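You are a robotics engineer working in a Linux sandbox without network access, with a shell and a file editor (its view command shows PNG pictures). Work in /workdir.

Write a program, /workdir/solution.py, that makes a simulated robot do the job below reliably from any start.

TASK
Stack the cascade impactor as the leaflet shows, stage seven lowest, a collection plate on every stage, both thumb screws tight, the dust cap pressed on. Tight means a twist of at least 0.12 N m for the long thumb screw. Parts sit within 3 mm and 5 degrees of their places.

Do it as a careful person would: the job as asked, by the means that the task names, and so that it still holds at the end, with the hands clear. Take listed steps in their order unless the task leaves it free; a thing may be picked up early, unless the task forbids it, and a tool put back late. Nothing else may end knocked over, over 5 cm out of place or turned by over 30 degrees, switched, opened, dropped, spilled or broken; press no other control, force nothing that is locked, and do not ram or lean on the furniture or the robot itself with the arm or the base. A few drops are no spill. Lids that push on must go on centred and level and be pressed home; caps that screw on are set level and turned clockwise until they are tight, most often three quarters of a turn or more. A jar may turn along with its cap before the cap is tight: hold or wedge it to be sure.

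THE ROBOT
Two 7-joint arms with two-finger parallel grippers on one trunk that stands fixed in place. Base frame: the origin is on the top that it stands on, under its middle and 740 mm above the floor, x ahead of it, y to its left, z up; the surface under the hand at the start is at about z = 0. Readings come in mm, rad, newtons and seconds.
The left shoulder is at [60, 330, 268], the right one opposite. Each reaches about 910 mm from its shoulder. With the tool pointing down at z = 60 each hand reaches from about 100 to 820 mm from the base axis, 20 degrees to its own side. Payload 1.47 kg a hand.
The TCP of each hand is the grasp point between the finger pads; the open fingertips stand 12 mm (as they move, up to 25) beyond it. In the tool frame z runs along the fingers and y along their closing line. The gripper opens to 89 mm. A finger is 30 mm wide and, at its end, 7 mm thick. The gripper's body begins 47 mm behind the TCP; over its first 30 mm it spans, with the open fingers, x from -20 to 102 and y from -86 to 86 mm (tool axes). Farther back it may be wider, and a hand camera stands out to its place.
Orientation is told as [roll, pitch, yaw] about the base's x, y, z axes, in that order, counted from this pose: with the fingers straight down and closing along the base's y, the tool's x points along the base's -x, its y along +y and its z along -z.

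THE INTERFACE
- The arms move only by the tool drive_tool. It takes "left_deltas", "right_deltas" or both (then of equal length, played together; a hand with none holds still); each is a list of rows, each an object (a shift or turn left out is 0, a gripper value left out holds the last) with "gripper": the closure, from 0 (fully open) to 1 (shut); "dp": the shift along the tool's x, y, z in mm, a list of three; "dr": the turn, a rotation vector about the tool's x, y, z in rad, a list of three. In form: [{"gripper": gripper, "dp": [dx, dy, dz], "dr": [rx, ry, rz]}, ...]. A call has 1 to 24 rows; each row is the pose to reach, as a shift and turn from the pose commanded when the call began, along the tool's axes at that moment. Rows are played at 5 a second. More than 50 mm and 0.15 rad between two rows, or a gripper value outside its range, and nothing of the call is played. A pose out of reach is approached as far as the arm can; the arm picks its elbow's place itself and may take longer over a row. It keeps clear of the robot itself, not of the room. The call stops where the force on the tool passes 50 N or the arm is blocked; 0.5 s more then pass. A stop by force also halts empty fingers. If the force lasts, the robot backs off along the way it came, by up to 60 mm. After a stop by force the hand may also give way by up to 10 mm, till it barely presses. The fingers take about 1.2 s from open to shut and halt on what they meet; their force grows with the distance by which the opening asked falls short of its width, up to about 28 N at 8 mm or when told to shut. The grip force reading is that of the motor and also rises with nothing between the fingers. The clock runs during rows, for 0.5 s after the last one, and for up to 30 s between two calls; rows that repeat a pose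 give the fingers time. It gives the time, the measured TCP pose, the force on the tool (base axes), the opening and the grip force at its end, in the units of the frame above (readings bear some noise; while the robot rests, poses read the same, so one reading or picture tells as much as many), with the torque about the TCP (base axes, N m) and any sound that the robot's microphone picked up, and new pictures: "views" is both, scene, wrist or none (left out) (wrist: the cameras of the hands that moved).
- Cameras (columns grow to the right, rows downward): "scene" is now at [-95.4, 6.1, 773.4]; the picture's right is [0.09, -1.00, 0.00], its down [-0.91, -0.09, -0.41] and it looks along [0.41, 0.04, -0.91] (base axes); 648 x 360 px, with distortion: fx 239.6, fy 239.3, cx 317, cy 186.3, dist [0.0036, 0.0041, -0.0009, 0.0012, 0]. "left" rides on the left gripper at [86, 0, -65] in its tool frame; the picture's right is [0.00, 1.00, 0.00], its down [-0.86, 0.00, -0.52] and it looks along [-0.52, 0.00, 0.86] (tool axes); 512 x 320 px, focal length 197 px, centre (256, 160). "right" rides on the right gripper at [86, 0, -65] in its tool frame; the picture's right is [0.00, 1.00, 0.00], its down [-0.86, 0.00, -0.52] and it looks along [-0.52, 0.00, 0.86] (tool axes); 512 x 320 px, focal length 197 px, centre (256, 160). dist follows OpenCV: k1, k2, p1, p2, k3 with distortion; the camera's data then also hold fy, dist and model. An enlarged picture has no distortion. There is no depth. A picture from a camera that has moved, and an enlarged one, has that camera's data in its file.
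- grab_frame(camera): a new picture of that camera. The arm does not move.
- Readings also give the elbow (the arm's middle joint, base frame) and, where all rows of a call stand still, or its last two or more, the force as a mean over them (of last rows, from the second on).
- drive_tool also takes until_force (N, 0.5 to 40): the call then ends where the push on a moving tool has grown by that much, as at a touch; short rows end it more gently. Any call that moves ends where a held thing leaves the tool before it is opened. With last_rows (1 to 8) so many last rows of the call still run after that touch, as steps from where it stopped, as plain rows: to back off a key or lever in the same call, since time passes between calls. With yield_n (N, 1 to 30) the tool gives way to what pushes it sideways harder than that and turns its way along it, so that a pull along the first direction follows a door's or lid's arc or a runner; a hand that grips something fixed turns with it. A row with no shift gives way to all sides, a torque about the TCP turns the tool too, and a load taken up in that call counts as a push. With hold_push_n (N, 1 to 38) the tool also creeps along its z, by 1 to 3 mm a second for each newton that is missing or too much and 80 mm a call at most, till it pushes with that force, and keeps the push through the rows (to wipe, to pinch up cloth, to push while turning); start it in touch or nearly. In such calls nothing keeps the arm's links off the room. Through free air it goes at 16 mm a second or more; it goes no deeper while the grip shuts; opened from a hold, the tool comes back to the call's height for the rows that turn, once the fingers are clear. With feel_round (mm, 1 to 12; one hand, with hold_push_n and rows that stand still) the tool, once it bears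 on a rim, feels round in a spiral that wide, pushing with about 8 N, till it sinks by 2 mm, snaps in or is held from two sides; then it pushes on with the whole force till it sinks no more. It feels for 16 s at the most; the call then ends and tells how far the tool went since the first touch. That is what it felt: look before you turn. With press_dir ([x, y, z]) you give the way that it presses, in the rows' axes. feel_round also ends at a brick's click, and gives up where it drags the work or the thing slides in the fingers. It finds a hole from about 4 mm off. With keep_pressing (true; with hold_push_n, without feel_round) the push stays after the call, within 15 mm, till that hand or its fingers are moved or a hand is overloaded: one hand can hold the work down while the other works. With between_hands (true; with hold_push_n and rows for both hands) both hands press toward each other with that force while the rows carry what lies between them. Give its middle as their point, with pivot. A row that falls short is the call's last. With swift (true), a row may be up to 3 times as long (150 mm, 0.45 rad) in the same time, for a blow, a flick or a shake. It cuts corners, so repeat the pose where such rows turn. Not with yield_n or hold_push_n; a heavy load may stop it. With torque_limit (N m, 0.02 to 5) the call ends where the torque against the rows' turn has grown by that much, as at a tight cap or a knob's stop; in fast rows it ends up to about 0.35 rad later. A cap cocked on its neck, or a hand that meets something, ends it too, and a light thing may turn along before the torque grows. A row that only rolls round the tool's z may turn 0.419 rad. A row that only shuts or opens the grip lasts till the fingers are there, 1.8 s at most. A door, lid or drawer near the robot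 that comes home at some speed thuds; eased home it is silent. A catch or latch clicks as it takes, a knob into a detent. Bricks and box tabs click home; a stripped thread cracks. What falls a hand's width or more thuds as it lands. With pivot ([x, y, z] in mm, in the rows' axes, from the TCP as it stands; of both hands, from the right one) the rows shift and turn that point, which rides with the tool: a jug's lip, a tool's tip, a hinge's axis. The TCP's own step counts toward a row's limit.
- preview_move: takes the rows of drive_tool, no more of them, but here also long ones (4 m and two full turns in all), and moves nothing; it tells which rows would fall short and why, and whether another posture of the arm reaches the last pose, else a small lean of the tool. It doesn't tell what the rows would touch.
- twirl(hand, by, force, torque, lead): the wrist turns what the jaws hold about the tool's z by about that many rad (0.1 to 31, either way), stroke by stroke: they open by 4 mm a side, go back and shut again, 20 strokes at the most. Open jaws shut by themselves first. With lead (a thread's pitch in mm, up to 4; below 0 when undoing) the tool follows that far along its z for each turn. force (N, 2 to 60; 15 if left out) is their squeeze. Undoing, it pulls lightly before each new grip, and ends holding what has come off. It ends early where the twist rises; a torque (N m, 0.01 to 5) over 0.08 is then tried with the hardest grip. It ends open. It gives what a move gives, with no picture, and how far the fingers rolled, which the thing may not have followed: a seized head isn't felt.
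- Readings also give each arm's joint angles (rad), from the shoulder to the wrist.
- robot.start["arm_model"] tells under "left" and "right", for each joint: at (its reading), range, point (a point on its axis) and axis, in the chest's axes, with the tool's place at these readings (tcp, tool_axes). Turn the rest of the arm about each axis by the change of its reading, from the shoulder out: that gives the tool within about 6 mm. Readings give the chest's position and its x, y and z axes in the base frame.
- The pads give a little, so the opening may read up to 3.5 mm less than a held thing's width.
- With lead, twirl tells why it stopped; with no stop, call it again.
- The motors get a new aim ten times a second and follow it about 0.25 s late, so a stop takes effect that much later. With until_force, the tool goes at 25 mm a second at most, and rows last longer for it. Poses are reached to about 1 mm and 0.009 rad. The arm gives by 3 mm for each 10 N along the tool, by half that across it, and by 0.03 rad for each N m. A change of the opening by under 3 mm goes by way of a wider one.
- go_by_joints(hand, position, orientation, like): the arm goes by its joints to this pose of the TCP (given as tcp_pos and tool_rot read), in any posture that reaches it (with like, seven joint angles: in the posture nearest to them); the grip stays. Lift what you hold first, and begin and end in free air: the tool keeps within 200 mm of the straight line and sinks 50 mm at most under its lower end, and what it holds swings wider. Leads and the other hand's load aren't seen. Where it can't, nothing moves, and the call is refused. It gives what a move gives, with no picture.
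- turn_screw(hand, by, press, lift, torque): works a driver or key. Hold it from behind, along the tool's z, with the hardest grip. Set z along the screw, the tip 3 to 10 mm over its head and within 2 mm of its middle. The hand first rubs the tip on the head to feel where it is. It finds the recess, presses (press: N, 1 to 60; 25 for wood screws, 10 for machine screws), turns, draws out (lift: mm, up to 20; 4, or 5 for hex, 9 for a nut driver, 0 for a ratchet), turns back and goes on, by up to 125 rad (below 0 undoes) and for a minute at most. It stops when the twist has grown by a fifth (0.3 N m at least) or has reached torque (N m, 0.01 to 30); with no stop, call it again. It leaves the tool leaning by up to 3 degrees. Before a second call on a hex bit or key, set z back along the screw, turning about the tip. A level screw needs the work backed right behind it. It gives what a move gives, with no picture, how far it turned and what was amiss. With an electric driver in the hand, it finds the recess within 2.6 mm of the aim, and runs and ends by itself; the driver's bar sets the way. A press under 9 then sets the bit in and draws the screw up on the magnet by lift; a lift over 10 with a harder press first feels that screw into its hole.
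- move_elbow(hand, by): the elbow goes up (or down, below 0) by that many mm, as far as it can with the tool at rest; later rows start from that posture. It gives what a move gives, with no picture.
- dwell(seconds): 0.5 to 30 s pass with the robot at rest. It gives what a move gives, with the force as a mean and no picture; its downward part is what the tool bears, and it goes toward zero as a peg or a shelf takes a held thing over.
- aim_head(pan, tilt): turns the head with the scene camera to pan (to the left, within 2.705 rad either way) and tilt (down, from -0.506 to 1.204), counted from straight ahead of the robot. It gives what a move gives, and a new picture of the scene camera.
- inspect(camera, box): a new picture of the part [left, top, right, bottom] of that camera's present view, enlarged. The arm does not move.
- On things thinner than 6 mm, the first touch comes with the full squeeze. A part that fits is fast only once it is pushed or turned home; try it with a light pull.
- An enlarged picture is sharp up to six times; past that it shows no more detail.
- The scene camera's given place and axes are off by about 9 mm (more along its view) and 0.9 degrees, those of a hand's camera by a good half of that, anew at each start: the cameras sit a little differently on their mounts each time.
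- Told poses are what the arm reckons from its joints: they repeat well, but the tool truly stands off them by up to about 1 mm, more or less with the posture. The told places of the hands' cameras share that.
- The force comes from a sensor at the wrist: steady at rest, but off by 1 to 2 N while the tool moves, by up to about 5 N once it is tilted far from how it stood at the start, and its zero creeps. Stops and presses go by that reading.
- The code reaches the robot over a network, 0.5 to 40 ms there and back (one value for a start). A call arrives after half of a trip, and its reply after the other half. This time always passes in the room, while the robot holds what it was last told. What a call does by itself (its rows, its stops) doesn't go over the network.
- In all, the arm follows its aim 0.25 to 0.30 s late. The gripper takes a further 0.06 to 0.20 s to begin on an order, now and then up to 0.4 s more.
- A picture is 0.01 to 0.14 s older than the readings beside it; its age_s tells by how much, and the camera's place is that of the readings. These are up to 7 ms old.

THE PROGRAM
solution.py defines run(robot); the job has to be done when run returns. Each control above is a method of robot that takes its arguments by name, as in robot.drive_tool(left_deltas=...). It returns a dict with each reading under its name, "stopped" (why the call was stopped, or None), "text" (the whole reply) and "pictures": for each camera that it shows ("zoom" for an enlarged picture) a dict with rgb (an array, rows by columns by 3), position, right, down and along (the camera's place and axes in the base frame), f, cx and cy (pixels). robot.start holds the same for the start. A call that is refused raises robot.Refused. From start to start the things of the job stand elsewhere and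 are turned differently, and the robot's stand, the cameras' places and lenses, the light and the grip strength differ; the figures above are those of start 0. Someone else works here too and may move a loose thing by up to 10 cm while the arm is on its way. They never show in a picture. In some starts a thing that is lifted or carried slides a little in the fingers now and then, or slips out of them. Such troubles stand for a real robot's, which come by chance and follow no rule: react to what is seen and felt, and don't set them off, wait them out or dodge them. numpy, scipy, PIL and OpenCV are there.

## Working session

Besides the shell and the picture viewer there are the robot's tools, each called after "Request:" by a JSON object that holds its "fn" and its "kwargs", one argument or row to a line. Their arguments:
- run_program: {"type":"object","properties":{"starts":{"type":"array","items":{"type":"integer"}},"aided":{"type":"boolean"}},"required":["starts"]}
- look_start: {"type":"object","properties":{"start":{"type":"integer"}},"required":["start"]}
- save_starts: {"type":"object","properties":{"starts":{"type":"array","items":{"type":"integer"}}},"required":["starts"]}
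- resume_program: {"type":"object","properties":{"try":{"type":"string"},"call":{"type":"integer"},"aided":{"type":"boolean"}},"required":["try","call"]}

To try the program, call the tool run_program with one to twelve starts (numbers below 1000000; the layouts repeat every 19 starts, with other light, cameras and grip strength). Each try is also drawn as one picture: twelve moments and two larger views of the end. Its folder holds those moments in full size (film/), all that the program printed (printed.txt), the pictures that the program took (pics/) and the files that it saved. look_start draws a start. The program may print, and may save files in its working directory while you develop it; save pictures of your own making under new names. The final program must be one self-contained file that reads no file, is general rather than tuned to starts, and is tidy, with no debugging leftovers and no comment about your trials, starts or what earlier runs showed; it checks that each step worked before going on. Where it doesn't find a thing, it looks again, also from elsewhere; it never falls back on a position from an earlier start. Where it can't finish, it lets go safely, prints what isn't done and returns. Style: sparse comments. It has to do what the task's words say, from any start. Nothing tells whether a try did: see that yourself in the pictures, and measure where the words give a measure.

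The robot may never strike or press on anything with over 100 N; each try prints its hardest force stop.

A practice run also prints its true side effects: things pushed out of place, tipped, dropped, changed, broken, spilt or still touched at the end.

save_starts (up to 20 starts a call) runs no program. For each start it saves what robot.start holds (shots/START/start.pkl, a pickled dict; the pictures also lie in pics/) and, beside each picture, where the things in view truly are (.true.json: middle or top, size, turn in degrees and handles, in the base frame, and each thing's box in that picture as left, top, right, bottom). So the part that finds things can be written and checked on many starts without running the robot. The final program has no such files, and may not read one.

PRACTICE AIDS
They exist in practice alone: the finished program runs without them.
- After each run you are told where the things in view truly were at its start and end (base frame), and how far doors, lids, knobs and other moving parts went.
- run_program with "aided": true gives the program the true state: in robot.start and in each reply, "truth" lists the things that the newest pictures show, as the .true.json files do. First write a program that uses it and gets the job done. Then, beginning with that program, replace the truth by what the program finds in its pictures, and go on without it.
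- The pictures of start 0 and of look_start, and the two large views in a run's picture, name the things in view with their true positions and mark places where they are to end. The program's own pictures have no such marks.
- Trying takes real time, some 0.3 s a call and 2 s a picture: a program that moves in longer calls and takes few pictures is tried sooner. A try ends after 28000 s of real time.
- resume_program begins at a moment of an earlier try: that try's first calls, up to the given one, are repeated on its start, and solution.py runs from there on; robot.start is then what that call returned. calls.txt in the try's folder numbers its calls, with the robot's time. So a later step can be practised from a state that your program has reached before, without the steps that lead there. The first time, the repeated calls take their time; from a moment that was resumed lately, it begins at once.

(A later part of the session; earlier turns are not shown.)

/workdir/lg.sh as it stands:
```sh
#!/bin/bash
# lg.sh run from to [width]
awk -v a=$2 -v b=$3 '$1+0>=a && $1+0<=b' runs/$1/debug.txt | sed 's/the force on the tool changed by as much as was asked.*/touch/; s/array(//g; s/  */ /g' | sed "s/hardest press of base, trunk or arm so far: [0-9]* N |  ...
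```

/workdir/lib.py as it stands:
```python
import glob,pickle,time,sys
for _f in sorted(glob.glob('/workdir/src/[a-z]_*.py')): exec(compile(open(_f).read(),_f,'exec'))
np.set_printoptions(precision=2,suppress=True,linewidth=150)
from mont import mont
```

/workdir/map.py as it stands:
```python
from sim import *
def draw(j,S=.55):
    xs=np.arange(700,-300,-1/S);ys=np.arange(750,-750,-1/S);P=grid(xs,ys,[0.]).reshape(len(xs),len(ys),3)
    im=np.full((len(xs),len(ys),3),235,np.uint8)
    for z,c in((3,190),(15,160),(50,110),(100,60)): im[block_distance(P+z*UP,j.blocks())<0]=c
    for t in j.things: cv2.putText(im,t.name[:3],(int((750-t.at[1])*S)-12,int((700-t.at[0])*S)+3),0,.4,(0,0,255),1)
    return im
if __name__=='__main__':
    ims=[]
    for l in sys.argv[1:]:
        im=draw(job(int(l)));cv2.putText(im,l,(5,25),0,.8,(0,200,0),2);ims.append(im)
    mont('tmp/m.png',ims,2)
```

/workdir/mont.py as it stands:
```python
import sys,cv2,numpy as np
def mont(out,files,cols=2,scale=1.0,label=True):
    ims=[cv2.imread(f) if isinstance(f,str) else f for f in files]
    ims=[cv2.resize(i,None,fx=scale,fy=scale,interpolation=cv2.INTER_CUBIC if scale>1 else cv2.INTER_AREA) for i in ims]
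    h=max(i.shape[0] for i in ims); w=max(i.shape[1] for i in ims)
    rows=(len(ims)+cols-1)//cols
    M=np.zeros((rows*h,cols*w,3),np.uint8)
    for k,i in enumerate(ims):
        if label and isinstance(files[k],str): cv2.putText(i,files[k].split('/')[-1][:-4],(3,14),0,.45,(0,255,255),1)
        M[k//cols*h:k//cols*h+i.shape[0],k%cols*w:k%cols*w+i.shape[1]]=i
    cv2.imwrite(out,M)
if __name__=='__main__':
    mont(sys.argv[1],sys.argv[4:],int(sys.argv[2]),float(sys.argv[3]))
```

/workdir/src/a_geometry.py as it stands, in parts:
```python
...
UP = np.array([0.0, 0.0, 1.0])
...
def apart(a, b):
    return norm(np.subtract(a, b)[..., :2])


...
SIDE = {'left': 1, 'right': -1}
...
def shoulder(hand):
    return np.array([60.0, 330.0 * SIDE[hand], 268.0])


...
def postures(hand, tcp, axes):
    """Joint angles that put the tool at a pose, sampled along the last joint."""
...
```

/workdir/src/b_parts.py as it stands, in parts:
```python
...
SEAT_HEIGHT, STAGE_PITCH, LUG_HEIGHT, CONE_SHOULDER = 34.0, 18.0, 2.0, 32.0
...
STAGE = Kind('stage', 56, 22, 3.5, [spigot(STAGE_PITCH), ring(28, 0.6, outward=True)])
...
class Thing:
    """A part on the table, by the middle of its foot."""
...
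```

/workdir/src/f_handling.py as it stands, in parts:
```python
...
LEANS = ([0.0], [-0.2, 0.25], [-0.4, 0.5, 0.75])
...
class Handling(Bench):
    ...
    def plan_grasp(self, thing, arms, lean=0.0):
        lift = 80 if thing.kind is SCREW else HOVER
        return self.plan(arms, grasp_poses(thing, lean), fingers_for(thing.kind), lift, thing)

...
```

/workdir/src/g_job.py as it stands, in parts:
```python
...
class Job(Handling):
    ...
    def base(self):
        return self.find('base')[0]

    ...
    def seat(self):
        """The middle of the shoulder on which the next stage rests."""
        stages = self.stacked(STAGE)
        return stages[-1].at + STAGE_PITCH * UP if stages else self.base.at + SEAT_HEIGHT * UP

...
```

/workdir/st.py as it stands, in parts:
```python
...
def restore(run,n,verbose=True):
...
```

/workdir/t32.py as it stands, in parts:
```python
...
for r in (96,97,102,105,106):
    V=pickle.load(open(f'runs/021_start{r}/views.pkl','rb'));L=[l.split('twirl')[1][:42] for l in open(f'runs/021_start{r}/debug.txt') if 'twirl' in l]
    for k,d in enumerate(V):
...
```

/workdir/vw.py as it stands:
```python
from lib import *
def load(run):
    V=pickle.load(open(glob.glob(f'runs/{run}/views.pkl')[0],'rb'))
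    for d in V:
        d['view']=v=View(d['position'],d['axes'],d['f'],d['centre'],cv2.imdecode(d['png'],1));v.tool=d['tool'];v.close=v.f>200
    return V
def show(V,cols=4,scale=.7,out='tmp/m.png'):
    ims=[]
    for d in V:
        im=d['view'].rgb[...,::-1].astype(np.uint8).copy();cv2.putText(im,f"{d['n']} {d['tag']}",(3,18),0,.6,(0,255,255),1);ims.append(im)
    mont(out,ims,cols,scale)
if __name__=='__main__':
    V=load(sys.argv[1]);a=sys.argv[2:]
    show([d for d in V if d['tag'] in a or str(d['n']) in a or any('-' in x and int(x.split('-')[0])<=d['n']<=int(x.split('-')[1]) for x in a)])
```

```bash
cd /workdir; grep -H "ease\|FAILED WAY\|REFUSED\|DEVIATED\|TROUBLE\|DROPPED" runs/026_*/debug.txt | sed 's/array(//g; s/  */ /g; s#runs/026_start##; s#/debug.txt##' | cut -c1-200 | head -80
```

```text
107:412 FAILED WAY right [-127.76 -46.62 30.66] [ 2.21 -0.08 0.26 2.37 -0.34 1.11 -0.75] 1.48
108:295 REFUSED right go_by_joints refused: it found no way there; nothing moved [ 1.34 -0.45 0.02 1.3 0.02 2.29 -0.02] [-0.2 -0.45 0. 1.3 0. 2.29 0. ]
110:71 TROUBLE survey the right camera could not be calibrated
110:615 REFUSED right go_by_joints refused: it found no way there; nothing moved [-0.01 -1.32 0. 2.79 0. 1.67 0.51] [ 1.26 -0.38 -0.09 1.91 -0.03 1.61 -0.4 ]
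111:346 DROPPED drive_tool left the orange stage has slipped out [581.3 280.3 91.9]
111:346 TROUBLE orange stage the orange stage has slipped out
112:64 REFUSED right go_by_joints refused: it found no way there; nothing moved [ 1.13 -0.1 0.02 2.42 0. 0.83 -0.16] [ 1.42 0.68 -0.04 1.22 0.03 1.24 0.85]
112:66 REFUSED right go_by_joints refused: it found no way there; nothing moved [ 0.68 0.14 -0.11 1.16 0.04 1.74 0.13] [ 1.42 0.68 -0.04 1.22 0.03 1.24 0.85]
112:66 FAILED WAY right [178.22 309.47 63.4 ] [ 1.42 0.68 -0.04 1.22 0.03 1.24 0.85] 2.37
112:67 REFUSED right go_by_joints refused: it found no way there; nothing moved [ 0.68 0.14 -0.11 1.16 0.04 1.74 0.13] [ 1.91 0.87 -0.9 1.19 0.66 1.37 0.55]
112:69 REFUSED right go_by_joints refused: it found no way there; nothing moved [ 1.1 0.21 -0.39 1.24 0.31 1.83 0.28] [ 1.91 0.87 -0.9 1.19 0.66 1.37 0.55]
112:69 FAILED WAY right [178.22 309.47 63.4 ] [ 1.91 0.87 -0.9 1.19 0.66 1.37 0.55] 3.99
112:69 REFUSED right go_by_joints refused: it found no way there; nothing moved [ 1.1 0.21 -0.39 1.24 0.31 1.83 0.28] [ 1.42 0.68 -0.04 1.22 0.03 1.24 0.85]
112:71 REFUSED right go_by_joints refused: it found no way there; nothing moved [ 0.81 0.14 -0.26 1.17 0.07 1.74 0.11] [ 1.42 0.68 -0.04 1.22 0.03 1.24 0.85]
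112:71 FAILED WAY right [178.22 309.47 63.4 ] [ 1.42 0.68 -0.04 1.22 0.03 1.24 0.85] 5.81
112:71 REFUSED right go_by_joints refused: it found no way there; nothing moved [ 0.81 0.14 -0.26 1.17 0.07 1.74 0.11] [ 1.91 0.87 -0.9 1.19 0.66 1.37 0.55]
112:73 REFUSED right go_by_joints refused: it found no way there; nothing moved [ 1.1 0.2 -0.39 1.25 0.32 1.82 0.28] [ 1.91 0.87 -0.9 1.19 0.66 1.37 0.55]
112:73 FAILED WAY right [178.22 309.47 63.4 ] [ 1.91 0.87 -0.9 1.19 0.66 1.37 0.55] 7.43
112:150 REFUSED right go_by_joints refused: it found no way there; nothing moved [ 1.02 -0.02 0.19 2.34 0.01 0.83 -0.36] [ 1.4 0.68 -0.03 1.23 0.02 1.23 0.85]
112:152 REFUSED right go_by_joints refused: it found no way there; nothing moved [ 0.68 0.13 -0.1 1.18 0.04 1.73 0.13] [ 1.4 0.68 -0.03 1.23 0.02 1.23 0.85]
112:152 FAILED WAY right [180.76 309.22 59.4 ] [ 1.4 0.68 -0.03 1.23 0.02 1.23 0.85] 1.88
112:152 REFUSED right go_by_joints refused: it found no way there; nothing moved [ 0.68 0.13 -0.1 1.18 0.04 1.73 0.13] [ 1.9 0.86 -0.88 1.2 0.64 1.36 0.55]
112:154 REFUSED right go_by_joints refused: it found no way there; nothing moved [ 1.09 0.2 -0.37 1.25 0.31 1.82 0.29] [ 1.9 0.86 -0.88 1.2 0.64 1.36 0.55]
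112:154 FAILED WAY right [180.76 309.22 59.4 ] [ 1.9 0.86 -0.88 1.2 0.64 1.36 0.55] 3.47
112:154 REFUSED right go_by_joints refused: it found no way there; nothing moved [ 1.09 0.2 -0.37 1.25 0.31 1.82 0.29] [ 1.23 0.69 0.23 1.23 -0.16 1.24 2.25]
112:156 REFUSED right go_by_joints refused: it found no way there; nothing moved [ 0.62 0.14 0.01 1.17 -0.06 1.74 0.83] [ 1.23 0.69 0.23 1.23 -0.16 1.24 2.25]
112:156 FAILED WAY right [180.71 308.8 59.4 ] [ 1.23 0.69 0.23 1.23 -0.16 1.24 2.25] 4.13
112:156 REFUSED right go_by_joints refused: it found no way there; nothing moved [ 0.62 0.14 0.01 1.17 -0.06 1.74 0.83] [ 1.37 0.68 0.03 1.23 -0.02 1.23 -0.7 ]
112:158 REFUSED right go_by_joints refused: it found no way there; nothing moved [ 0.75 0.12 0.17 1.26 -0.03 1.76 -0.34] [ 1.37 0.68 0.03 1.23 -0.02 1.23 -0.7 ]
112:158 FAILED WAY right [180.28 309.35 59.4 ] [ 1.37 0.68 0.03 1.23 -0.02 1.23 -0.7 ] 4.81
112:209 REFUSED right go_by_joints refused: it found no way there; nothing moved [ 1.16 0.23 0.1 2.01 -0.03 0.9 -0.03] [ 1.41 0.67 -0.04 1.18 0.02 1.29 0.85]
112:229 REFUSED left go_by_joints refused: it found no way there; nothing moved [ 0.77 -0.45 0.01 1.3 0.01 2.29 -0.01] [ 2.4 -0.45 0. 1.3 0. 2.29 0. ]
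112:247 REFUSED right go_by_joints refused: it found no way there; nothing moved [ 1.27 0.36 -0.06 1.49 -0.13 1.29 -0.56] [ 1.41 0.67 -0.04 1.19 0.02 1.28 0.85]
112:249 REFUSED right go_by_joints refused: it found no way there; nothing moved [ 0.77 0.11 0.12 1.24 -0. 1.79 0.43] [ 1.41 0.67 -0.04 1.19 0.02 1.28 0.85]
112:249 FAILED WAY right [179.83 308.99 77.2 ] [ 1.41 0.67 -0.04 1.19 0.02 1.28 0.85] 1.91
112:250 REFUSED right go_by_joints refused: it found no way there; nothing moved [ 0.77 0.11 0.12 1.24 -0. 1.79 0.43] [ 1.91 0.86 -0.92 1.16 0.66 1.41 0.55]
112:252 REFUSED right go_by_joints refused: it found no way there; nothing moved [ 1.1 0.2 -0.4 1.23 0.32 1.84 0.28] [ 1.91 0.86 -0.92 1.16 0.66 1.41 0.55]
112:252 FAILED WAY right [179.83 308.99 77.2 ] [ 1.91 0.86 -0.92 1.16 0.66 1.41 0.55] 3.5
112:253 REFUSED right go_by_joints refused: it found no way there; nothing moved [ 1.09 0.19 -0.31 1.29 0.07 1.72 1.47] [ 1.23 0.69 0.24 1.19 -0.16 1.28 2.25]
112:255 REFUSED right go_by_joints refused: it found no way there; nothing moved [ 0.84 0.3 0. 1.39 -0.23 1.74 1.07] [ 1.23 0.69 0.24 1.19 -0.16 1.28 2.25]
112:255 FAILED WAY right [179.85 309.14 77.2 ] [ 1.23 0.69 0.24 1.19 -0.16 1.28 2.25] 4.22
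112:255 REFUSED right go_by_joints refused: it found no way there; nothing moved [ 0.84 0.3 0. 1.39 -0.23 1.74 1.07] [ 1.37 0.67 0.03 1.19 -0.02 1.28 -0.7 ]
112:257 REFUSED right go_by_joints refused: it found no way there; nothing moved [ 0.88 0.29 -0.08 1.4 -0.16 1.73 -0.39] [ 1.37 0.67 0.03 1.19 -0.02 1.28 -0.7 ]
112:257 FAILED WAY right [180.01 308.94 77.2 ] [ 1.37 0.67 0.03 1.19 -0.02 1.28 -0.7 ] 4.83
112:698 FAILED WAY right [180.08 297.62 221.49] [ 1.38 0.08 0. 1.97 0.15 0.35 -0.2 ] 3.1
112:700 FAILED WAY right [180.08 297.62 221.49] [ 0.35 0.16 1.06 1.97 -0.2 0.35 0.05] 3.98
112:703 FAILED WAY right [180.08 297.62 221.49] [ 2.43 0.18 -1.09 1.95 0.51 0.4 -0.45] 4.72
112:707 FAILED WAY right [180.08 297.62 221.49] [ 0.06 0.5 1.47 1.91 -0.88 0.52 0.5 ] 6.2
112:729 TROUBLE yoke no free spot for the yoke
112:755 TROUBLE yoke no free spot for the yoke
112:763 REFUSED right go_by_joints refused: it found no way there; nothing moved [ 2.68 0.43 -1.46 2.39 -0.53 0.64 1.84] [ 1.49 0.29 -0.57 1.82 -0.24 1.48 -0.57]
112:791 TROUBLE yoke no free spot for the yoke
112:807 REFUSED right go_by_joints refused: it found no way there; nothing moved [ 1.96 0.37 -0.69 2. -0.36 1.34 2.36] [ 1.41 0.3 -0.26 1.69 -0.08 1.75 -0.32]
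112:827 TROUBLE yoke no free spot for the yoke
112:861 TROUBLE yoke no free spot for the yoke
112:875 REFUSED right go_by_joints refused: it found no way there; nothing moved [ 1.82 0.23 -0.37 1.91 -0.54 1.47 2.29] [ 1.25 0.38 0.05 1.8 -0.14 1.5 -0.08]
112:901 TROUBLE yoke no free spot for the yoke
112:903 REFUSED right go_by_joints refused: it found no way there; nothing moved [ 1.43 0.3 -0.15 1.79 -0.52 1.41 -0.03] [ 0.45 0.33 0.52 2.03 0.53 1.24 -2.3 ]
117:342 FAILED WAY right [182.47 297.97 25.11] [ 1.39 0.66 -0.01 1.36 0.01 1.12 0.85] 1.41
119:360 DROPPED drive_tool right the yellow stage has slipped out [ 91.4 146.5 140.7]
119:360 TROUBLE yellow stage the yellow stage has slipped out
119:470 REFUSED right go_by_joints refused: it found no way there; nothing moved [ 1.53 -0.45 0.03 1.3 0.02 2.29 -0.03] [ 0.4 -0.45 0. 1.3 0. 2.29 0. ]
119:546 DEVIATED left [0.35 0.02 0.03 1.86 0.38 1.38 0.57] [-0.13 0.03 0.52 1.85 0.36 1.38 0.58]
122:103 TROUBLE filter the way down with the filter was cut short
122:109 REFUSED left go_by_joints refused: it found no way there; nothing moved [ 0.95 -0.45 0.02 1.3 0.01 2.29 -0.02] [ 1.2 -0.45 0. 1.3 0. 2.29 0. ]
122:200 FAILED WAY right [177.66 353.19 59. ] [ 1.44 0.93 -0.08 0.8 0.07 1.41 1.9 ] 2.62
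122:200 REFUSED right go_by_joints refused: it found no way there; nothing moved [ 1.43 0.94 -0.07 0.78 0.05 1.42 1.9 ] [ 1.64 1. -0.61 0.78 0.51 1.47 1.75]
122:203 REFUSED right go_by_joints refused: it found no way there; nothing moved [ 0.99 0.28 -0.26 1.03 0.25 1.88 0.88] [ 1.64 1. -0.61 0.78 0.51 1.47 1.75]
122:203 FAILED WAY right [177.66 353.19 59. ] [ 1.64 1. -0.61 0.78 0.51 1.47 1.75] 4.72
122:203 REFUSED right go_by_joints refused: it found no way there; nothing moved [ 0.99 0.28 -0.26 1.03 0.25 1.88 0.88] [ 1.44 0.93 -0.08 0.8 0.07 1.41 1.9 ]
122:206 REFUSED right go_by_joints refused: it found no way there; nothing moved [ 0.85 0.36 0.01 0.95 -0.01 1.82 0.92] [ 1.44 0.93 -0.08 0.8 0.07 1.41 1.9 ]
122:206 FAILED WAY right [177.66 353.19 59. ] [ 1.44 0.93 -0.08 0.8 0.07 1.41 1.9 ] 6.77
122:206 REFUSED right go_by_joints refused: it found no way there; nothing moved [ 0.85 0.36 0.01 0.95 -0.01 1.82 0.92] [ 1.71 1.05 -0.81 0.77 0.68 1.51 1.7 ]
122:208 REFUSED right go_by_joints refused: it found no way there; nothing moved [ 1. 0.3 -0.35 1.03 0.33 1.9 0.86] [ 1.71 1.05 -0.81 0.77 0.68 1.51 1.7 ]
122:208 FAILED WAY right [177.66 353.19 59. ] [ 1.71 1.05 -0.81 0.77 0.68 1.51 1.7 ] 8.31
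122:312 REFUSED right go_by_joints refused: it found no way there; nothing moved [ 0.93 0.21 0.08 2.05 -0.02 0.89 -0.55] [ 1.43 0.94 -0.09 0.73 0.07 1.47 1.9 ]
122:314 REFUSED right go_by_joints refused: it found no way there; nothing moved [0.75 0.17 0.07 1.56 0.2 1.86 0.71] [ 1.43 0.94 -0.09 0.73 0.07 1.47 1.9 ]
122:314 FAILED WAY right [177.54 352.65 77. ] [ 1.43 0.94 -0.09 0.73 0.07 1.47 1.9 ] 2.67
122:315 REFUSED right go_by_joints refused: it found no way there; nothing moved [0.75 0.17 0.07 1.56 0.2 1.86 0.71] [ 1.7 1.08 -0.89 0.69 0.76 1.58 1.7 ]
122:317 REFUSED right go_by_joints refused: it found no way there; nothing moved [ 0.88 0.39 -0.23 1.12 0.61 1.59 1.26] [ 1.7 1.08 -0.89 0.69 0.76 1.58 1.7 ]
```

```bash
cd /workdir; ./lg.sh 026_start112 0 160 230 | head -70; python3 map.py 17 8
```

```text
35 calib left black stage 6 [ 2.92 -0.7 3.78] [-4.29 2.38 -0.63] [ 38.55 661.65 22.02] [ 1.99 -1.32 0.26 -4.05 0.86 -0.2 -0.09 0.58 -0.2 -0.02 -0.28 0.22 -1.3 0.36 0.22 6.91 -0.47 -0.44]
51 calib right filter 6 [-1.33 3.5 5.7 ] [-8.81 -3.2 0.35] [221.1 37.69 10.01] [ 0.91 -3.04 0.35 -0.04 2.38 -0.69 0.26 0.3 0.28 -2.4 -1.64 -0.8 -2.92 0.92 0.85 4.61 -0.07 -0.16]
56 seen filter right [222.33 39.24 0. ] ('filter', [221.58, 37.19, 0. ]), 0.68) cost 0.31 [ 1.18 0.18 -0.02 2.5 0.01 0.46 -0.16]
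61 grip True 39.2 27.9 [0.1 0. 0.5] [-0.18 -0.39 -0.09]
64 REFUSED right go_by_joints refused: it found no way there; nothing moved [ 1.13 -0.1 0.02 2.42 0. 0.83 -0.16] [ 1.42 0.68 -0.04 1.22 0.03 1.24 0.85]
65 route 60 2 43 3
66 REFUSED right go_by_joints refused: it found no way there; nothing moved [ 0.68 0.14 -0.11 1.16 0.04 1.74 0.13] [ 1.42 0.68 -0.04 1.22 0.03 1.24 0.85]
66 FAILED WAY right [178.22 309.47 63.4 ] [ 1.42 0.68 -0.04 1.22 0.03 1.24 0.85] 2.37
67 REFUSED right go_by_joints refused: it found no way there; nothing moved [ 0.68 0.14 -0.11 1.16 0.04 1.74 0.13] [ 1.91 0.87 -0.9 1.19 0.66 1.37 0.55]
69 REFUSED right go_by_joints refused: it found no way there; nothing moved [ 1.1 0.21 -0.39 1.24 0.31 1.83 0.28] [ 1.91 0.87 -0.9 1.19 0.66 1.37 0.55]
69 FAILED WAY right [178.22 309.47 63.4 ] [ 1.91 0.87 -0.9 1.19 0.66 1.37 0.55] 3.99
69 REFUSED right go_by_joints refused: it found no way there; nothing moved [ 1.1 0.21 -0.39 1.24 0.31 1.83 0.28] [ 1.42 0.68 -0.04 1.22 0.03 1.24 0.85]
70 route 60 2 41 3
71 REFUSED right go_by_joints refused: it found no way there; nothing moved [ 0.81 0.14 -0.26 1.17 0.07 1.74 0.11] [ 1.42 0.68 -0.04 1.22 0.03 1.24 0.85]
71 FAILED WAY right [178.22 309.47 63.4 ] [ 1.42 0.68 -0.04 1.22 0.03 1.24 0.85] 5.81
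71 REFUSED right go_by_joints refused: it found no way there; nothing moved [ 0.81 0.14 -0.26 1.17 0.07 1.74 0.11] [ 1.91 0.87 -0.9 1.19 0.66 1.37 0.55]
73 REFUSED right go_by_joints refused: it found no way there; nothing moved [ 1.1 0.2 -0.39 1.25 0.32 1.82 0.28] [ 1.91 0.87 -0.9 1.19 0.66 1.37 0.55]
73 FAILED WAY right [178.22 309.47 63.4 ] [ 1.91 0.87 -0.9 1.19 0.66 1.37 0.55] 7.43
77 load [ 0.51 0. 27.4 ] [-1.11 0.14 27.52] 0.42 [-1.77 0.18 28.13] -0.01 0.44
89 * drive_tool right stopped in row 7 (right hand): touch
89 aside [256. 70. 0.] -0.23 0.35
95 seen filter right [256. 70. 0.] ('filter', [256.68, 70.09, -0.19]), 0.72) cost 0.91 [ 1.12 0.37 -0.01 2.15 0.02 0.81 0.05]
100 grip True 39.2 27.5 [0.1 0.4 0. ] [ 0.57 -0.28 0.02]
103 over right -0.2 cost 3.14 [ 0.94 0.77 0.53 1.56 -0.32 0.77 2.58]
104 load [ 8.83 0. 28.41] [ 8.22 0.13 28.33] 0.4 [ 7.03 0.2 29.53] -0.01 0.44
105 locate [178.66 309.72 34. ] [ 1.8 -0.68 -0.42] 0.0 0.37
109 * drive_tool right stopped in row 12 (right hand): touch
109 placed filter gap -0.17 [-0.1 -0.1 0.5] [ 0.26 0.36 -0.17] drift [0. 0.]
112 locate [180.46 309.05 35.58] [ 0.37 0.06 -0.34] 0.0 0.49
113 route 60 15 36 3
120 seen black stage left [ 37.68 662.03 0. ] ('black stage', [ 38.51, 661.95, 0.42]), 0.57) cost 0.31 [-1.58 0.01 -0.06 2.74 0. 0.38 -0.07]
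125 grip True 55.7 27.6 [0.3 0.2 0.7] [-0.11 -0.35 -0.01]
131 load [ 0.43 0. 25.1 ] [ 0.3 -0.32 24.75] 0.45 [ 0.33 -0.32 24.73] 0.0 0.46
135 * drive_tool left stopped in row 8 (left hand): touch
135 aside [208. 70. 0.] 0.45 0.31
139 route 60 5 54 3
144 seen black stage right [208. 70. 0.] ('black stage', [208.86, 68.21, -0.52]), 0.49) cost 0.33 [ 1.4 0.25 -0.17 2.41 0.09 0.49 -0.42]
149 grip True 56.0 27.1 [0. 0. 0.4] [0.04 0.35 0.29]
150 REFUSED right go_by_joints refused: it found no way there; nothing moved [ 1.02 -0.02 0.19 2.34 0.01 0.83 -0.36] [ 1.4 0.68 -0.03 1.23 0.02 1.23 0.85]
151 route 60 2 43 3
152 REFUSED right go_by_joints refused: it found no way there; nothing moved [ 0.68 0.13 -0.1 1.18 0.04 1.73 0.13] [ 1.4 0.68 -0.03 1.23 0.02 1.23 0.85]
152 FAILED WAY right [180.76 309.22 59.4 ] [ 1.4 0.68 -0.03 1.23 0.02 1.23 0.85] 1.88
152 REFUSED right go_by_joints refused: it found no way there; nothing moved [ 0.68 0.13 -0.1 1.18 0.04 1.73 0.13] [ 1.9 0.86 -0.88 1.2 0.64 1.36 0.55]
154 REFUSED right go_by_joints refused: it found no way there; nothing moved [ 1.09 0.2 -0.37 1.25 0.31 1.82 0.29] [ 1.9 0.86 -0.88 1.2 0.64 1.36 0.55]
154 FAILED WAY right [180.76 309.22 59.4 ] [ 1.9 0.86 -0.88 1.2 0.64 1.36 0.55] 3.47
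154 REFUSED right go_by_joints refused: it found no way there; nothing moved [ 1.09 0.2 -0.37 1.25 0.31 1.82 0.29] [ 1.23 0.69 0.23 1.23 -0.16 1.24 2.25]
155 route 60 2 44 3
156 REFUSED right go_by_joints refused: it found no way there; nothing moved [ 0.62 0.14 0.01 1.17 -0.06 1.74 0.83] [ 1.23 0.69 0.23 1.23 -0.16 1.24 2.25]
156 FAILED WAY right [180.71 308.8 59.4 ] [ 1.23 0.69 0.23 1.23 -0.16 1.24 2.25] 4.13
156 REFUSED right go_by_joints refused: it found no way there; nothing moved [ 0.62 0.14 0.01 1.17 -0.06 1.74 0.83] [ 1.37 0.68 0.03 1.23 -0.02 1.23 -0.7 ]
158 REFUSED right go_by_joints refused: it found no way there; nothing moved [ 0.75 0.12 0.17 1.26 -0.03 1.76 -0.34] [ 1.37 0.68 0.03 1.23 -0.02 1.23 -0.7 ]
158 FAILED WAY right [180.28 309.35 59.4 ] [ 1.37 0.68 0.03 1.23 -0.02 1.23 -0.7 ] 4.81
```

```bash
cd /workdir; cat dev/hooks.py dev/full.py build.py; cat sim.py
```

```text
import pickle,time,traceback,sys
np.set_printoptions(precision=2,suppress=True,linewidth=400,legacy='1.25')
_log=open('debug.txt','w');_V=[];_S={'n':0,'truth':None}
def DEBUG(*a): print(_S['n'],*[round(float(x),2) if isinstance(x,(float,np.floating)) else x for x in a],file=_log,flush=True)
_call=Arm.call
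def _c(self,control,**a):
    try: r=_call(self,control,**a)
    except Blocked as e:
        DEBUG('REFUSED',self.hand,str(e)[:90],self.joints,np.array(a.get('like',0)));raise
    except Dropped as e:
        _S['n']+=1;DEBUG('DROPPED',control,self.hand,e,self.pose[0]);raise
    _S['n']+=1
    x=[l for l in r['text'].split('\n') if l and not l.startswith(('left_','right_','chest','head','time','truth')) and 'joints allow' not in l and 'f, cx and cy' not in l and 'every row is in reach' not in l]
    if x and control!='grab_frame': DEBUG('   *',control,self.hand,' | '.join(x)[:400])
    if r.get('truth') and control=='grab_frame': _S['truth']=r['truth']
    return r
Arm.call=_c
_pic=Arm.picture
def _p(self,box=None):
    v=_pic(self,box);f=sys._getframe(1)
    if f.f_code.co_name=='close_up': f=f.f_back
    _V.append(dict(n=_S['n'],tag=f.f_code.co_name,hand=self.hand,position=v.position,axes=v.axes,f=v.f,centre=v.centre,tool=v.tool,offset=self.camera_offsets[-1],truth=_S['truth'] if box is None else None,
        load=self.load and (self.load.thing.name,self.load.at,self.load.axes),png=cv2.imencode('.png',v.rgb.astype(np.uint8))[1]))
    return v
Arm.picture=_p
def _save(j):
    pickle.dump(_V,open('views.pkl','wb'))
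    print('cpu %.0f'%time.process_time())
_K={k.name:k for k in (BASE,STAGE,PLATE,FILTER,CONE,YOKE,SCREW,CAP)}
def _t(t): return {**t.__dict__,'kind':t.kind.name}
def _u(d):
    t=Thing(_K[d['kind']],d['at']);t.__dict__.update({**d,'kind':t.kind});return t
def _state(j):
    s=dict(things=[_t(t) for t in j.things],stack=[_t(t) for t in j.stack],rest={k:getattr(j,k) for k in('fixtures','screw_stand','cells','unseen','on_table')},
      arms=[dict(d={k:getattr(a,k) for k in('aim','opening','mount','calibrated','camera_offsets')},load=a.load and (_t(a.load.thing),a.load.at,a.load.axes)) for a in j.arms],
      readings={k:v for k,v in j.readings.items() if k not in('pictures','truth')},n=_S['n'])
    pickle.dump(s,open(f"state{_S['n']}.pkl",'wb'));return 'STATE'
def _restore(robot,s):
    pic=dict(position=np.zeros(3),right=[1.,0,0],down=[0,1.,0],along=[0,0,1.],f=197.0,cx=256,cy=160,rgb=np.zeros((320,512,3),np.uint8))
    robot.start.update({**s['readings'],**robot.start,'pictures':{'left':pic,'right':pic}})
    j=Job(robot);j.things=[_u(d) for d in s['things']];j.stack=[_u(d) for d in s['stack']];j.__dict__.update(s['rest']);_S['n']=s['n']
    for a,d in zip(j.arms,s['arms']):
        a.__dict__.update(d['d'])
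        if d['load']: a.load=Load(_u(d['load'][0]),(np.zeros(3),np.eye(3)),*d['load'][1:])
    return j
def truth(j,arm):
    r=arm.call('inspect',camera=arm.hand,box=[216,150,296,250])
    DEBUG('T',*[(t['name'][-5:],*map(int,t['centre'][:2]),int(t['yaw']),t['tilt'],*map(int,t['foot_top_z'])) for t in r.get('truth',[]) if t['name'][-4:] in('crew','yoke','cone',' cap','base')])
_MISS=[]
def MISS(): return _MISS.pop(0) if _MISS else 0
_run=run;_J=[]
_init=Job.__init__
def _i(self,robot): _init(self,robot);_J.append(self)
Job.__init__=_i
def side_view(j):
    b=j.base;poses=[(b.at+190*heading(a)+190*UP,down(a+np.pi,-0.75),0) for a in b.yaw+np.array([1.2,1.57,1.9,-1.2,-1.57,-1.9])]
    arm=j.reach(lambda:j.plan(j.arms,poses,hand_spheres(89),0),89).arm
    arm.close_up(b.at+grid([-60,60],[-60,60],[0,230]));arm.close_up(b.at+grid([-50,50],[-50,50],[205]))
def run(robot):
    try:
        _run(robot)
        j=_J[0];r=j.call('grab_frame',camera=min(j.arms,key=lambda a:apart(a.pose[0],j.base.at)).hand)
        DEBUG('END',*[(t['name'][:3],*map(int,t['centre'][:2]),t['tilt'],int(t['foot_top_z'][0])) for t in sorted(r.get('truth',[]),key=lambda t:t['foot_top_z'][0])])
        if SIDE_VIEW: side_view(j)
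    except Exception: print(traceback.format_exc()[-500:])
    _save(None)
SIDE_VIEW=False
import sys,glob,base64,zlib
parts=sorted(glob.glob('/workdir/src/[a-z]_*.py'))
s=''.join(open(p).read().rstrip('\n')+'\n' for p in parts)
for extra in sys.argv[1:]:
    if extra.endswith('.pkl'): s+='\nimport base64,zlib\nSTATE=pickle.loads(zlib.decompress(base64.b64decode(%r)))\n'%base64.b64encode(zlib.compress(open(extra,'rb').read()))
    else: s+='\n\n'+open(extra).read()
open('/workdir/solution.py','w').write(s)
compile(s,'solution.py','exec')
print(len(s.split('\n')),'lines')
"""Kinematic stand-in for the robot with perfect perception: checks flow and planning."""
import lib,traceback
from chk import *
from multiprocessing import Pool
M=pickle.load(open('tmp/maps.pkl','rb'))
KINDS={k.name:k for k in (BASE,STAGE,PLATE,FILTER,CONE,YOKE,SCREW,CAP)}
OUT=[];VERB='-v' in sys.argv
def dbg(*a):
    if VERB and a[0] not in('load','locate','grip','tip','yoke','hole',None): print('  ',*a)
    if a[0]=='seen' and (float(a[5][5:])>1.2): OUT.append('g%s'%a[5][5:-1])
    if a[0]=='over': OUT.append(a[1][0]+('(%.2f)'%a[2] if abs(a[2])>.05 else '')+(a[3][5:-1] if float(a[3][5:])>1.2 else ''))
    if a[0]=='route' and a[1]>60: OUT.append('R%d/%d/%d'%a[2:])
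    if a[0]=='aside': OUT.append('relay')
    if a[0] in('FAILED WAY','TROUBLE','make way','ease'): OUT.append('<%s %s %s>'%(a[0],a[1],str(a[2])[:40] if a[0] in('TROUBLE','ease') else ''))
    if a[0]=='roll range' and a[1][1]-a[1][0]<5.5: OUT.append('roll%.1f'%(a[1][1]-a[1][0]))
lib.DEBUG=dbg;lib._state=lambda j:None;lib.print=lambda *a:None
def picture(self,box=None):
    v=self.camera(*self.pose);v.told=v;v.tool=self.pose;self.robot.pics+=1;return v
Arm.picture=picture
View.fit=lambda s,o,at,axes,*a,**k:(np.array(at,float),axes,.6)
Bench.scan=lambda *a:None
Bench.mosaic=lambda s,v,*a:v
Job.review_stack=lambda *a:None
_b=Blocked.__init__
def bi(s,m): _b(s,m);VERB and print('    blocked:',m)
Blocked.__init__=bi
def ex(view,kind,at,across,depth=0,yaw=None):
    t=[t for t in J[0].things+J[0].stack if t.kind is kind and norm(t.at-at)<across]
    return Thing(kind,t[0].at,t[0].yaw,t[0].colour,.6) if t else None
lib.examine=ex;J=[None]
class Robot:
    class Refused(Exception): pass
    def __init__(s,start):
        s.start=start;s.q={h:np.array(start[h+'_joint angles']) for h in SIDE};s.w={h:89. for h in SIDE};s.calls=s.pics=0;s.tw=0
    def out(s,stopped=None,text=''):
        s.calls+=1;r=dict(stopped=stopped,text=text)
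        for h,q in s.q.items():
            p,ax=tool_pose(h,q);r.update({h+'_joint angles':q,h+'_tcp_pos':p,h+'_tool_rot':Rotation.from_matrix(ax@DOWN).as_euler('xyz'),h+'_grip_width':s.w[h],h+'_force':[0,0,20],h+'_finger_force':28})
        return r
    def arm(s,h): return J[0].arms[h=='right']
    def meets(s,h,q):
        a=s.arm(h);c,r=arm_spheres(h,q,hand_spheres(s.w[h]));o=J[0].body(J[0].other(a))
        g=(sphere_gap(c[:,COLUMN:],r[COLUMN:],MAST[:,:3],MAST[:,3]).min()-12,sphere_gap(c[:,COLUMN:],r[COLUMN:],o[:,:3],o[:,3]).min()-20,sphere_gap(c[:,OUTER_LINKS:],r[OUTER_LINKS:],c[:,:INNER_LINKS],r[:INNER_LINKS]).min()-20)
        if VERB and min(g)<0: print('meets',g)
        return min(g)<0
    def touch(s,h,q,what):
        j=J[0];c,r=arm_spheres(h,q,hand_spheres(s.w[h]));p=tool_pose(h,np.atleast_2d(q))[0]
        near=[t for t in j.things+j.stack if what=='d' and apart(t.at,p[-1])<22 and t.kind is not BASE]
        b=MAST_FOOT+ARM_FEET+j.fixtures+j.screw_stand+[b for t in j.things+j.stack if t not in near for b in t.blocks()]
        g=(block_distance(c[:,COLUMN:],b)-r[COLUMN:]).min()
        if g<-.5 and (j.stack or what=='j' or not j.named('base') or apart(j.base.at,p[-1])>60): OUT.append('<TOUCH %s %.0f>'%(what,g))
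    def go_by_joints(s,hand,position,orientation,like):
        qq=np.linspace(s.q[hand],like,30)
        if J[0].things and (s.meets(hand,qq[3:]) or not ordinary(qq[-1])): raise s.Refused('no way')
        s.touch(hand,qq,'j');s.q[hand]=np.array(like);return s.out()
    def play(s,k,real):
        h='left' if 'left_deltas' in k else 'right';a=s.arm(h);p,ax=a.aim;q=s.q[h];rows=k[h+'_deltas'];j=J[0];stop=None
        if k.get('until_force') and real:
            step=norm(np.array(rows[0]['dp']));tot=norm(np.array(rows[-1]['dp']));f=sys._getframe()
            while f.f_code.co_name not in('lower','insert_screw','touch_top','attempt','one'): f=f.f_back
            n=f.f_code.co_name
            if step<=1.01 and (ax@rows[0]['dp'])[2]<-.3 and n!='attempt':
                left={'lower':lambda:a.height_over(f.f_locals['goal']),'insert_screw':lambda:a.height_over(70.7*UP),'touch_top':lambda:p[2]-f.f_locals['tcp'][2]}[n]()
                if left<tot: rows=[{'dp':np.array(rows[-1]['dp'])*left/tot,'dr':[0,0,0]}];stop='touch'
        if len(rows)>6 and all('dp' in r and norm(np.array(r['dr']))<1e-3 for r in rows): rows=rows[::-4][::-1]
        for r in rows:
            if 'gripper' in r:
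                w=89*(1-r['gripper']);t=[t for t in j.things+j.stack+[Thing(STAGE,b.at+16*UP) for b in j.named('base')] if t.kind is not BASE and norm(grasp_pose(t.kind,t.at,ax)-p)<4]
                s.w[h]=max(w,t[0].kind.width) if t else w
            if 'dp' in r or 'dr' in r:
                if 'dp' in r: qq,ok=follow(h,q[None],p+ax@r['dp'],ax@spin(r['dr']));ok=[joint_room(qq[0])>0 and norm(tool_pose(h,qq[0])[0]-p-ax@r['dp'])<2]
                else: qq=s.q[h][None]+np.eye(7)[6]*r['dr'][2]*joint_signs(h)[6];ok=[abs(qq[0,6])<3.05]
                if not ok[0] or s.meets(h,qq):
                    if real: s.q[h]=q;OUT.append('<SHORT %s>'%ok[0])
                    return s.out(None,'out of reach, would fall short')
                q=qq[0]
                if real: s.touch(h,q,'d')
        if real: s.q[h]=q
        return s.out(stop)
    def drive_tool(s,**k): return s.play(k,True)
    def preview_move(s,**k): return s.play(k,False)
    def dwell(s,**k): return s.out()
    def twirl(s,hand,by,**k):
        s.tw+=by;s.q[hand]=s.q[hand]+np.eye(7)[6]*min(by,4)*joint_signs(hand)[6];s.w[hand]=32
        if s.tw>4: s.tw=0;return s.out('torque asked')
        return s.out()
def job(lay):
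    r=Robot(pickle.load(open(f'shots/{lay%19}/start.pkl','rb')));j=J[0]=Job(r)
    for a in j.arms: a.jump(PARKED+np.eye(7)[0]*.5)
    things,j.fixtures,_=M[lay%19]
    L=pickle.load(open(glob.glob(f'runs/01[012]_start{57+lay%19}/log.pkl')[0],'rb'));T=uniq(L['T'])
    for k,at,yaw,c,s in things:
        if k not in('plate','filter'): j.note(Thing(KINDS[k],at,yaw,c,s))
    for t in T:
        n=short(t['name']);k=KINDS.get(n.split()[-1])
        if k: j.note(Thing(k,[*t['centre'][:2],8*(k is SCREW)],np.radians(t['yaw']),n.split()[0] if k is STAGE else None,1))
    j.on_table+=[t.at for t in j.things];j.cells=np.zeros((1,3));j.unseen=np.ones(1)
    return j
def one(lay):
    j=job(lay);t0=time.time();txt=[]
    try:
        for name,step in j.steps():
            OUT.clear()
            if VERB: print(name)
            try: j.attempt(name,step)
            finally:
                if len(''.join(OUT))>1: txt.append(name[:3]+':'+','.join(OUT)[:170])
    except Trouble as e: txt.append('FAILED')
    except Exception: txt.append(traceback.format_exc()[-500:])
    print(lay,'%.0fs'%(time.time()-t0),j.call.__self__.robot.calls,j.call.__self__.robot.pics,' '.join(txt),flush=True);return None
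if __name__=='__main__':
    L=[int(x) for x in sys.argv[1:] if x!='-v'] or sorted(M)
    with Pool(2) as p: p.map(one,L,1)
```

View /workdir/tmp/m.png

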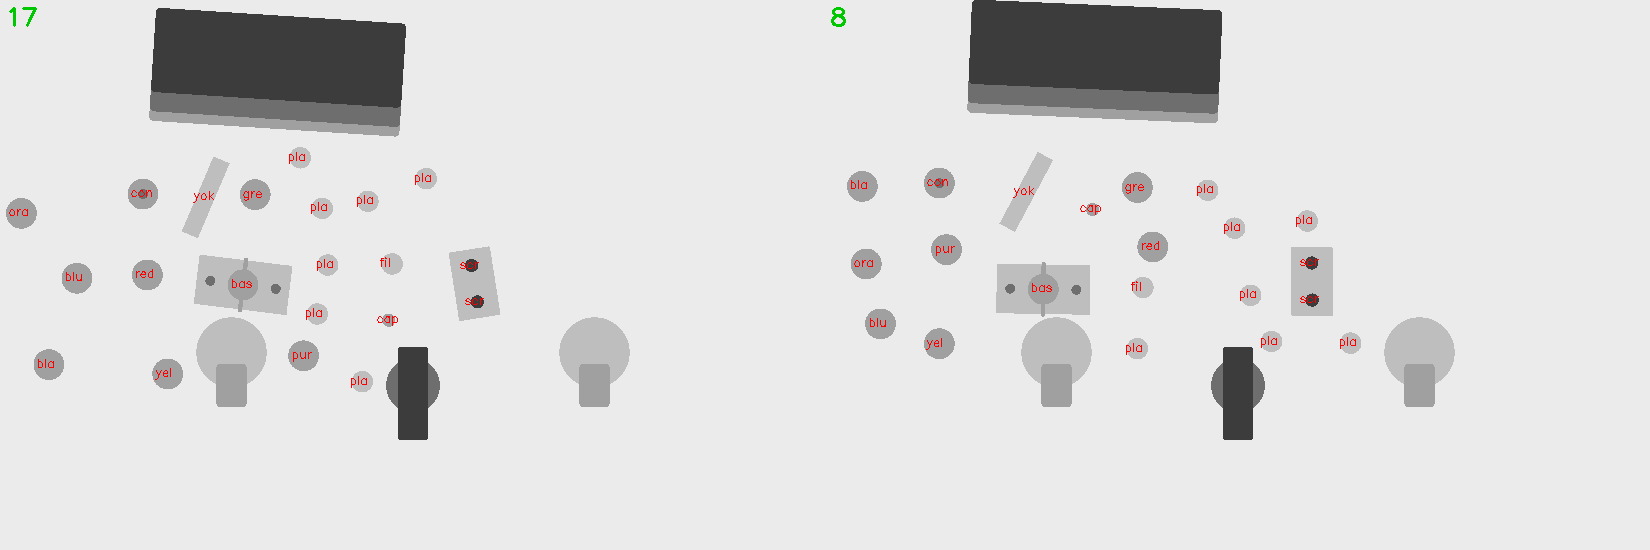

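```bash
cd /workdir; cat st.py lib.py; ls runs/026_start112 runs/026_start122| head -80
```

```text
from lib import *
import lib
lib.DEBUG=DEBUG=lambda *a:print('   D',*a)
_K={k.name:k for k in (BASE,STAGE,PLATE,FILTER,CONE,YOKE,SCREW,CAP)}
def _u(d):
    t=Thing(_K[d['kind']],d['at']);t.__dict__.update({**d,'kind':t.kind});return t
class R0: pass
def restore(run,n,verbose=True):
    s=pickle.load(open(f'runs/{run}/state{n}.pkl','rb'));r=R0()
    pic=dict(position=np.zeros(3),right=[1.,0,0],down=[0,1.,0],along=[0,0,1.],f=197.0,cx=256,cy=160,rgb=np.zeros((320,512,3),np.uint8))
    r.start={**s['readings'],'pictures':{'left':pic,'right':pic}}
    j=Job(r);j.things=[_u(d) for d in s['things']];j.stack=[_u(d) for d in s['stack']];j.__dict__.update(s['rest'])
    for a,d in zip(j.arms,s['arms']):
        a.__dict__.update(d['d'])
        def jump(q,a=a):
            if verbose: print('jump',a.hand,a.joints,'->',q)
            j.readings[a.hand+'_joint angles']=q;p,ax=tool_pose(a.hand,q);j.readings[a.hand+'_tcp_pos']=p;a.aim=p,ax
            j.readings[a.hand+'_tool_rot']=Rotation.from_matrix(ax@DOWN).as_euler('xyz')
        a.jump=jump
    return j
def states(run): return sorted(int(p.split('state')[-1][:-4]) for p in glob.glob(f'runs/{run}/state*.pkl'))
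import glob,pickle,time,sys
for _f in sorted(glob.glob('/workdir/src/[a-z]_*.py')): exec(compile(open(_f).read(),_f,'exec'))
np.set_printoptions(precision=2,suppress=True,linewidth=150)
from mont import mont
runs/026_start112:
calls.txt
debug.txt
film
film.png
pics
printed.txt
solution.py
state112.pkl
state194.pkl
state228.pkl
state293.pkl
state326.pkl
state375.pkl
state403.pkl
state430.pkl
state452.pkl
state477.pkl
state503.pkl
state51.pkl
state529.pkl
state579.pkl
state605.pkl
state629.pkl
state656.pkl
views.pkl

runs/026_start122:
calls.txt
debug.txt
film
film.png
pics
printed.txt
solution.py
state1011.pkl
state1050.pkl
state1159.pkl
state1199.pkl
state1223.pkl
state1249.pkl
state1260.pkl
state159.pkl
state247.pkl
state276.pkl
state366.pkl
state391.pkl
state444.pkl
state497.pkl
state564.pkl
state590.pkl
state613.pkl
state645.pkl
state667.pkl
state697.pkl
state70.pkl
state756.pkl
state807.pkl
state829.pkl
state936.pkl
state975.pkl
views.pkl
```

```bash
cd /workdir; cat > t34.py <<'E'
from st import *
for run,n in (('026_start112',51),('026_start122',70)):
    j=restore(run,n)
    print(run,j.base.at,j.base.yaw,j.base.rough,j.base.relayed,[apart(j.base.at,shoulder(h)) for h in SIDE])
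    for leans in LEANS:
        for lean in leans:
            w=j.plan_grasp(Thing(STAGE,j.seat()-STAGE_PITCH*UP),j.arms,lean)
            print(lean,w and (w.arm.hand,w.cost,w.postures[0]))
    j.base.rough=False
    for leans in LEANS:
        for lean in leans:
            w=j.plan_grasp(Thing(STAGE,j.seat()-STAGE_PITCH*UP),j.arms,lean)
            print('notrough',lean,w and (w.arm.hand,w.cost,w.postures[0]))
E
OMP_NUM_THREADS=1 python3 t34.py
```

```text
026_start112 [178.66 309.72   0.  ] 1.4550455994256724 True False [np.float64(120.37509325848349), np.float64(650.6344011264413)]
0.0 None
-0.2 None
0.25 None
-0.4 None
0.5 None
0.75 None
notrough 0.0 ('right', np.float64(2.28078059169521), array([ 1.41,  0.83, -0.03,  1.37,  0.03,  0.94,  0.85]))
notrough -0.2 ('right', np.float64(2.1066485648754716), array([1.32, 0.95, 0.04, 1.13, 0.12, 1.2 , 0.77]))
notrough 0.25 ('right', np.float64(4.551871977725242), array([ 1.27,  1.06,  0.15,  0.93,  0.01,  1.37, -2.57]))
notrough -0.4 ('right', np.float64(2.9960801692862815), array([1.16, 0.69, 0.2 , 1.74, 0.35, 0.46, 2.06]))
notrough 0.5 ('right', np.float64(2.593234404509589), array([ 0.91,  0.72,  0.47,  1.82,  0.23,  0.33, -1.08]))
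notrough 0.75 ('right', np.float64(4.1618814813212115), array([ 0.94,  0.98,  0.32,  1.27,  0.53,  1.12, -2.02]))
026_start122 [180.46 350.83   0.  ] 1.552945808301764 True False [np.float64(122.25180170599513), np.float64(691.4094811707101)]
0.0 None
-0.2 None
0.25 None
-0.4 None
0.5 None
0.75 None
notrough 0.0 ('right', np.float64(2.24006986277336), array([ 1.43,  1.01, -0.06,  1.04,  0.05,  1.09,  1.9 ]))
notrough -0.2 ('right', np.float64(2.269576371061645), array([ 1.36,  0.91, -0.01,  1.25,  0.23,  0.88,  2.  ]))
notrough 0.25 ('right', np.float64(2.2836807184520067), array([ 1.21,  0.9 ,  0.19,  1.3 ,  0.09,  0.82, -1.09]))
notrough -0.4 ('right', np.float64(2.461712129507645), array([1.14, 0.86, 0.23, 1.42, 0.27, 0.7 , 1.87]))
notrough 0.5 ('right', np.float64(3.026591841866983), array([ 1.  ,  0.82,  0.41,  1.62,  0.2 ,  0.42, -1.03]))
notrough 0.75 ('left', np.float64(4.2441610165723676), array([ 1.35, -0.38, -1.52,  2.77, -0.41,  1.23, -2.85]))
```

```bash
cd /workdir; sed -n 60,80p runs/026_start112/calls.txt | cut -c1-300; cat t33.py | head -60; cat t32.py | head -40
```

```text
60 65.1 s drive_tool
61 66.6 s drive_tool
62 69.2 s drive_tool
63 71.7 s go_by_joints
64 73.8 s go_by_joints
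65 76.2 s go_by_joints
66 78.4 s go_by_joints
67 79.5 s go_by_joints
68 81.1 s go_by_joints
69 82.6 s go_by_joints
70 85.2 s go_by_joints
71 86.6 s go_by_joints
72 88.3 s go_by_joints
73 90.6 s go_by_joints
74 95.2 s go_by_joints
75 95.2 s preview_move
76 95.2 s grab_frame
77 99.8 s inspect
78 100.7 s drive_tool
79 102.4 s drive_tool
80 104.2 s drive_tool
from sim import *
j=job(15);t=j.named('filter')[0];print(t.at)
for lean in(0,-.2,-.4,-.5,-.6,.25,.5,.75):
    s=''
    for tcp,axes,_ in grasp_poses(t,lean):
        tool=fingers_for(FILTER);h=np.linspace(0,115,12)
        g=(block_distance(tcp+tool[:,:3]@axes.T+h[:,None,None]*UP,j.blocks(t))-tool[:,3])
        if g.min()>-8: s+=' %.1f:%.0f(%d@%d)'%(yaw_of(axes),g.min(),g.min(0).argmin(),h[g.min(1).argmin()])
    w=j.plan_grasp(t,j.arms,lean);print(lean,s,w and w.cost)
from vw import *
for r in (96,97,102,105,106):
    V=pickle.load(open(f'runs/021_start{r}/views.pkl','rb'));L=[l.split('twirl')[1][:42] for l in open(f'runs/021_start{r}/debug.txt') if 'twirl' in l]
    for k,d in enumerate(V):
        if d['tag']=='tighten':
            s=min(n for n in [int(p.split('state')[-1][:-4]) for p in glob.glob(f'runs/021_start{r}/state*.pkl')] if n>d['n'])
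            q=pickle.load(open(f'runs/021_start{r}/state{s}.pkl','rb'))['readings'][d['hand']+'_joint angles']
            print(r,d['hand'],'net roll %.2f'%rotvec(d['tool'][1].T@V[k+1]['tool'][1])[2],'q7',q[6]*joint_signs(d['hand'])[6],L.pop(0))
```

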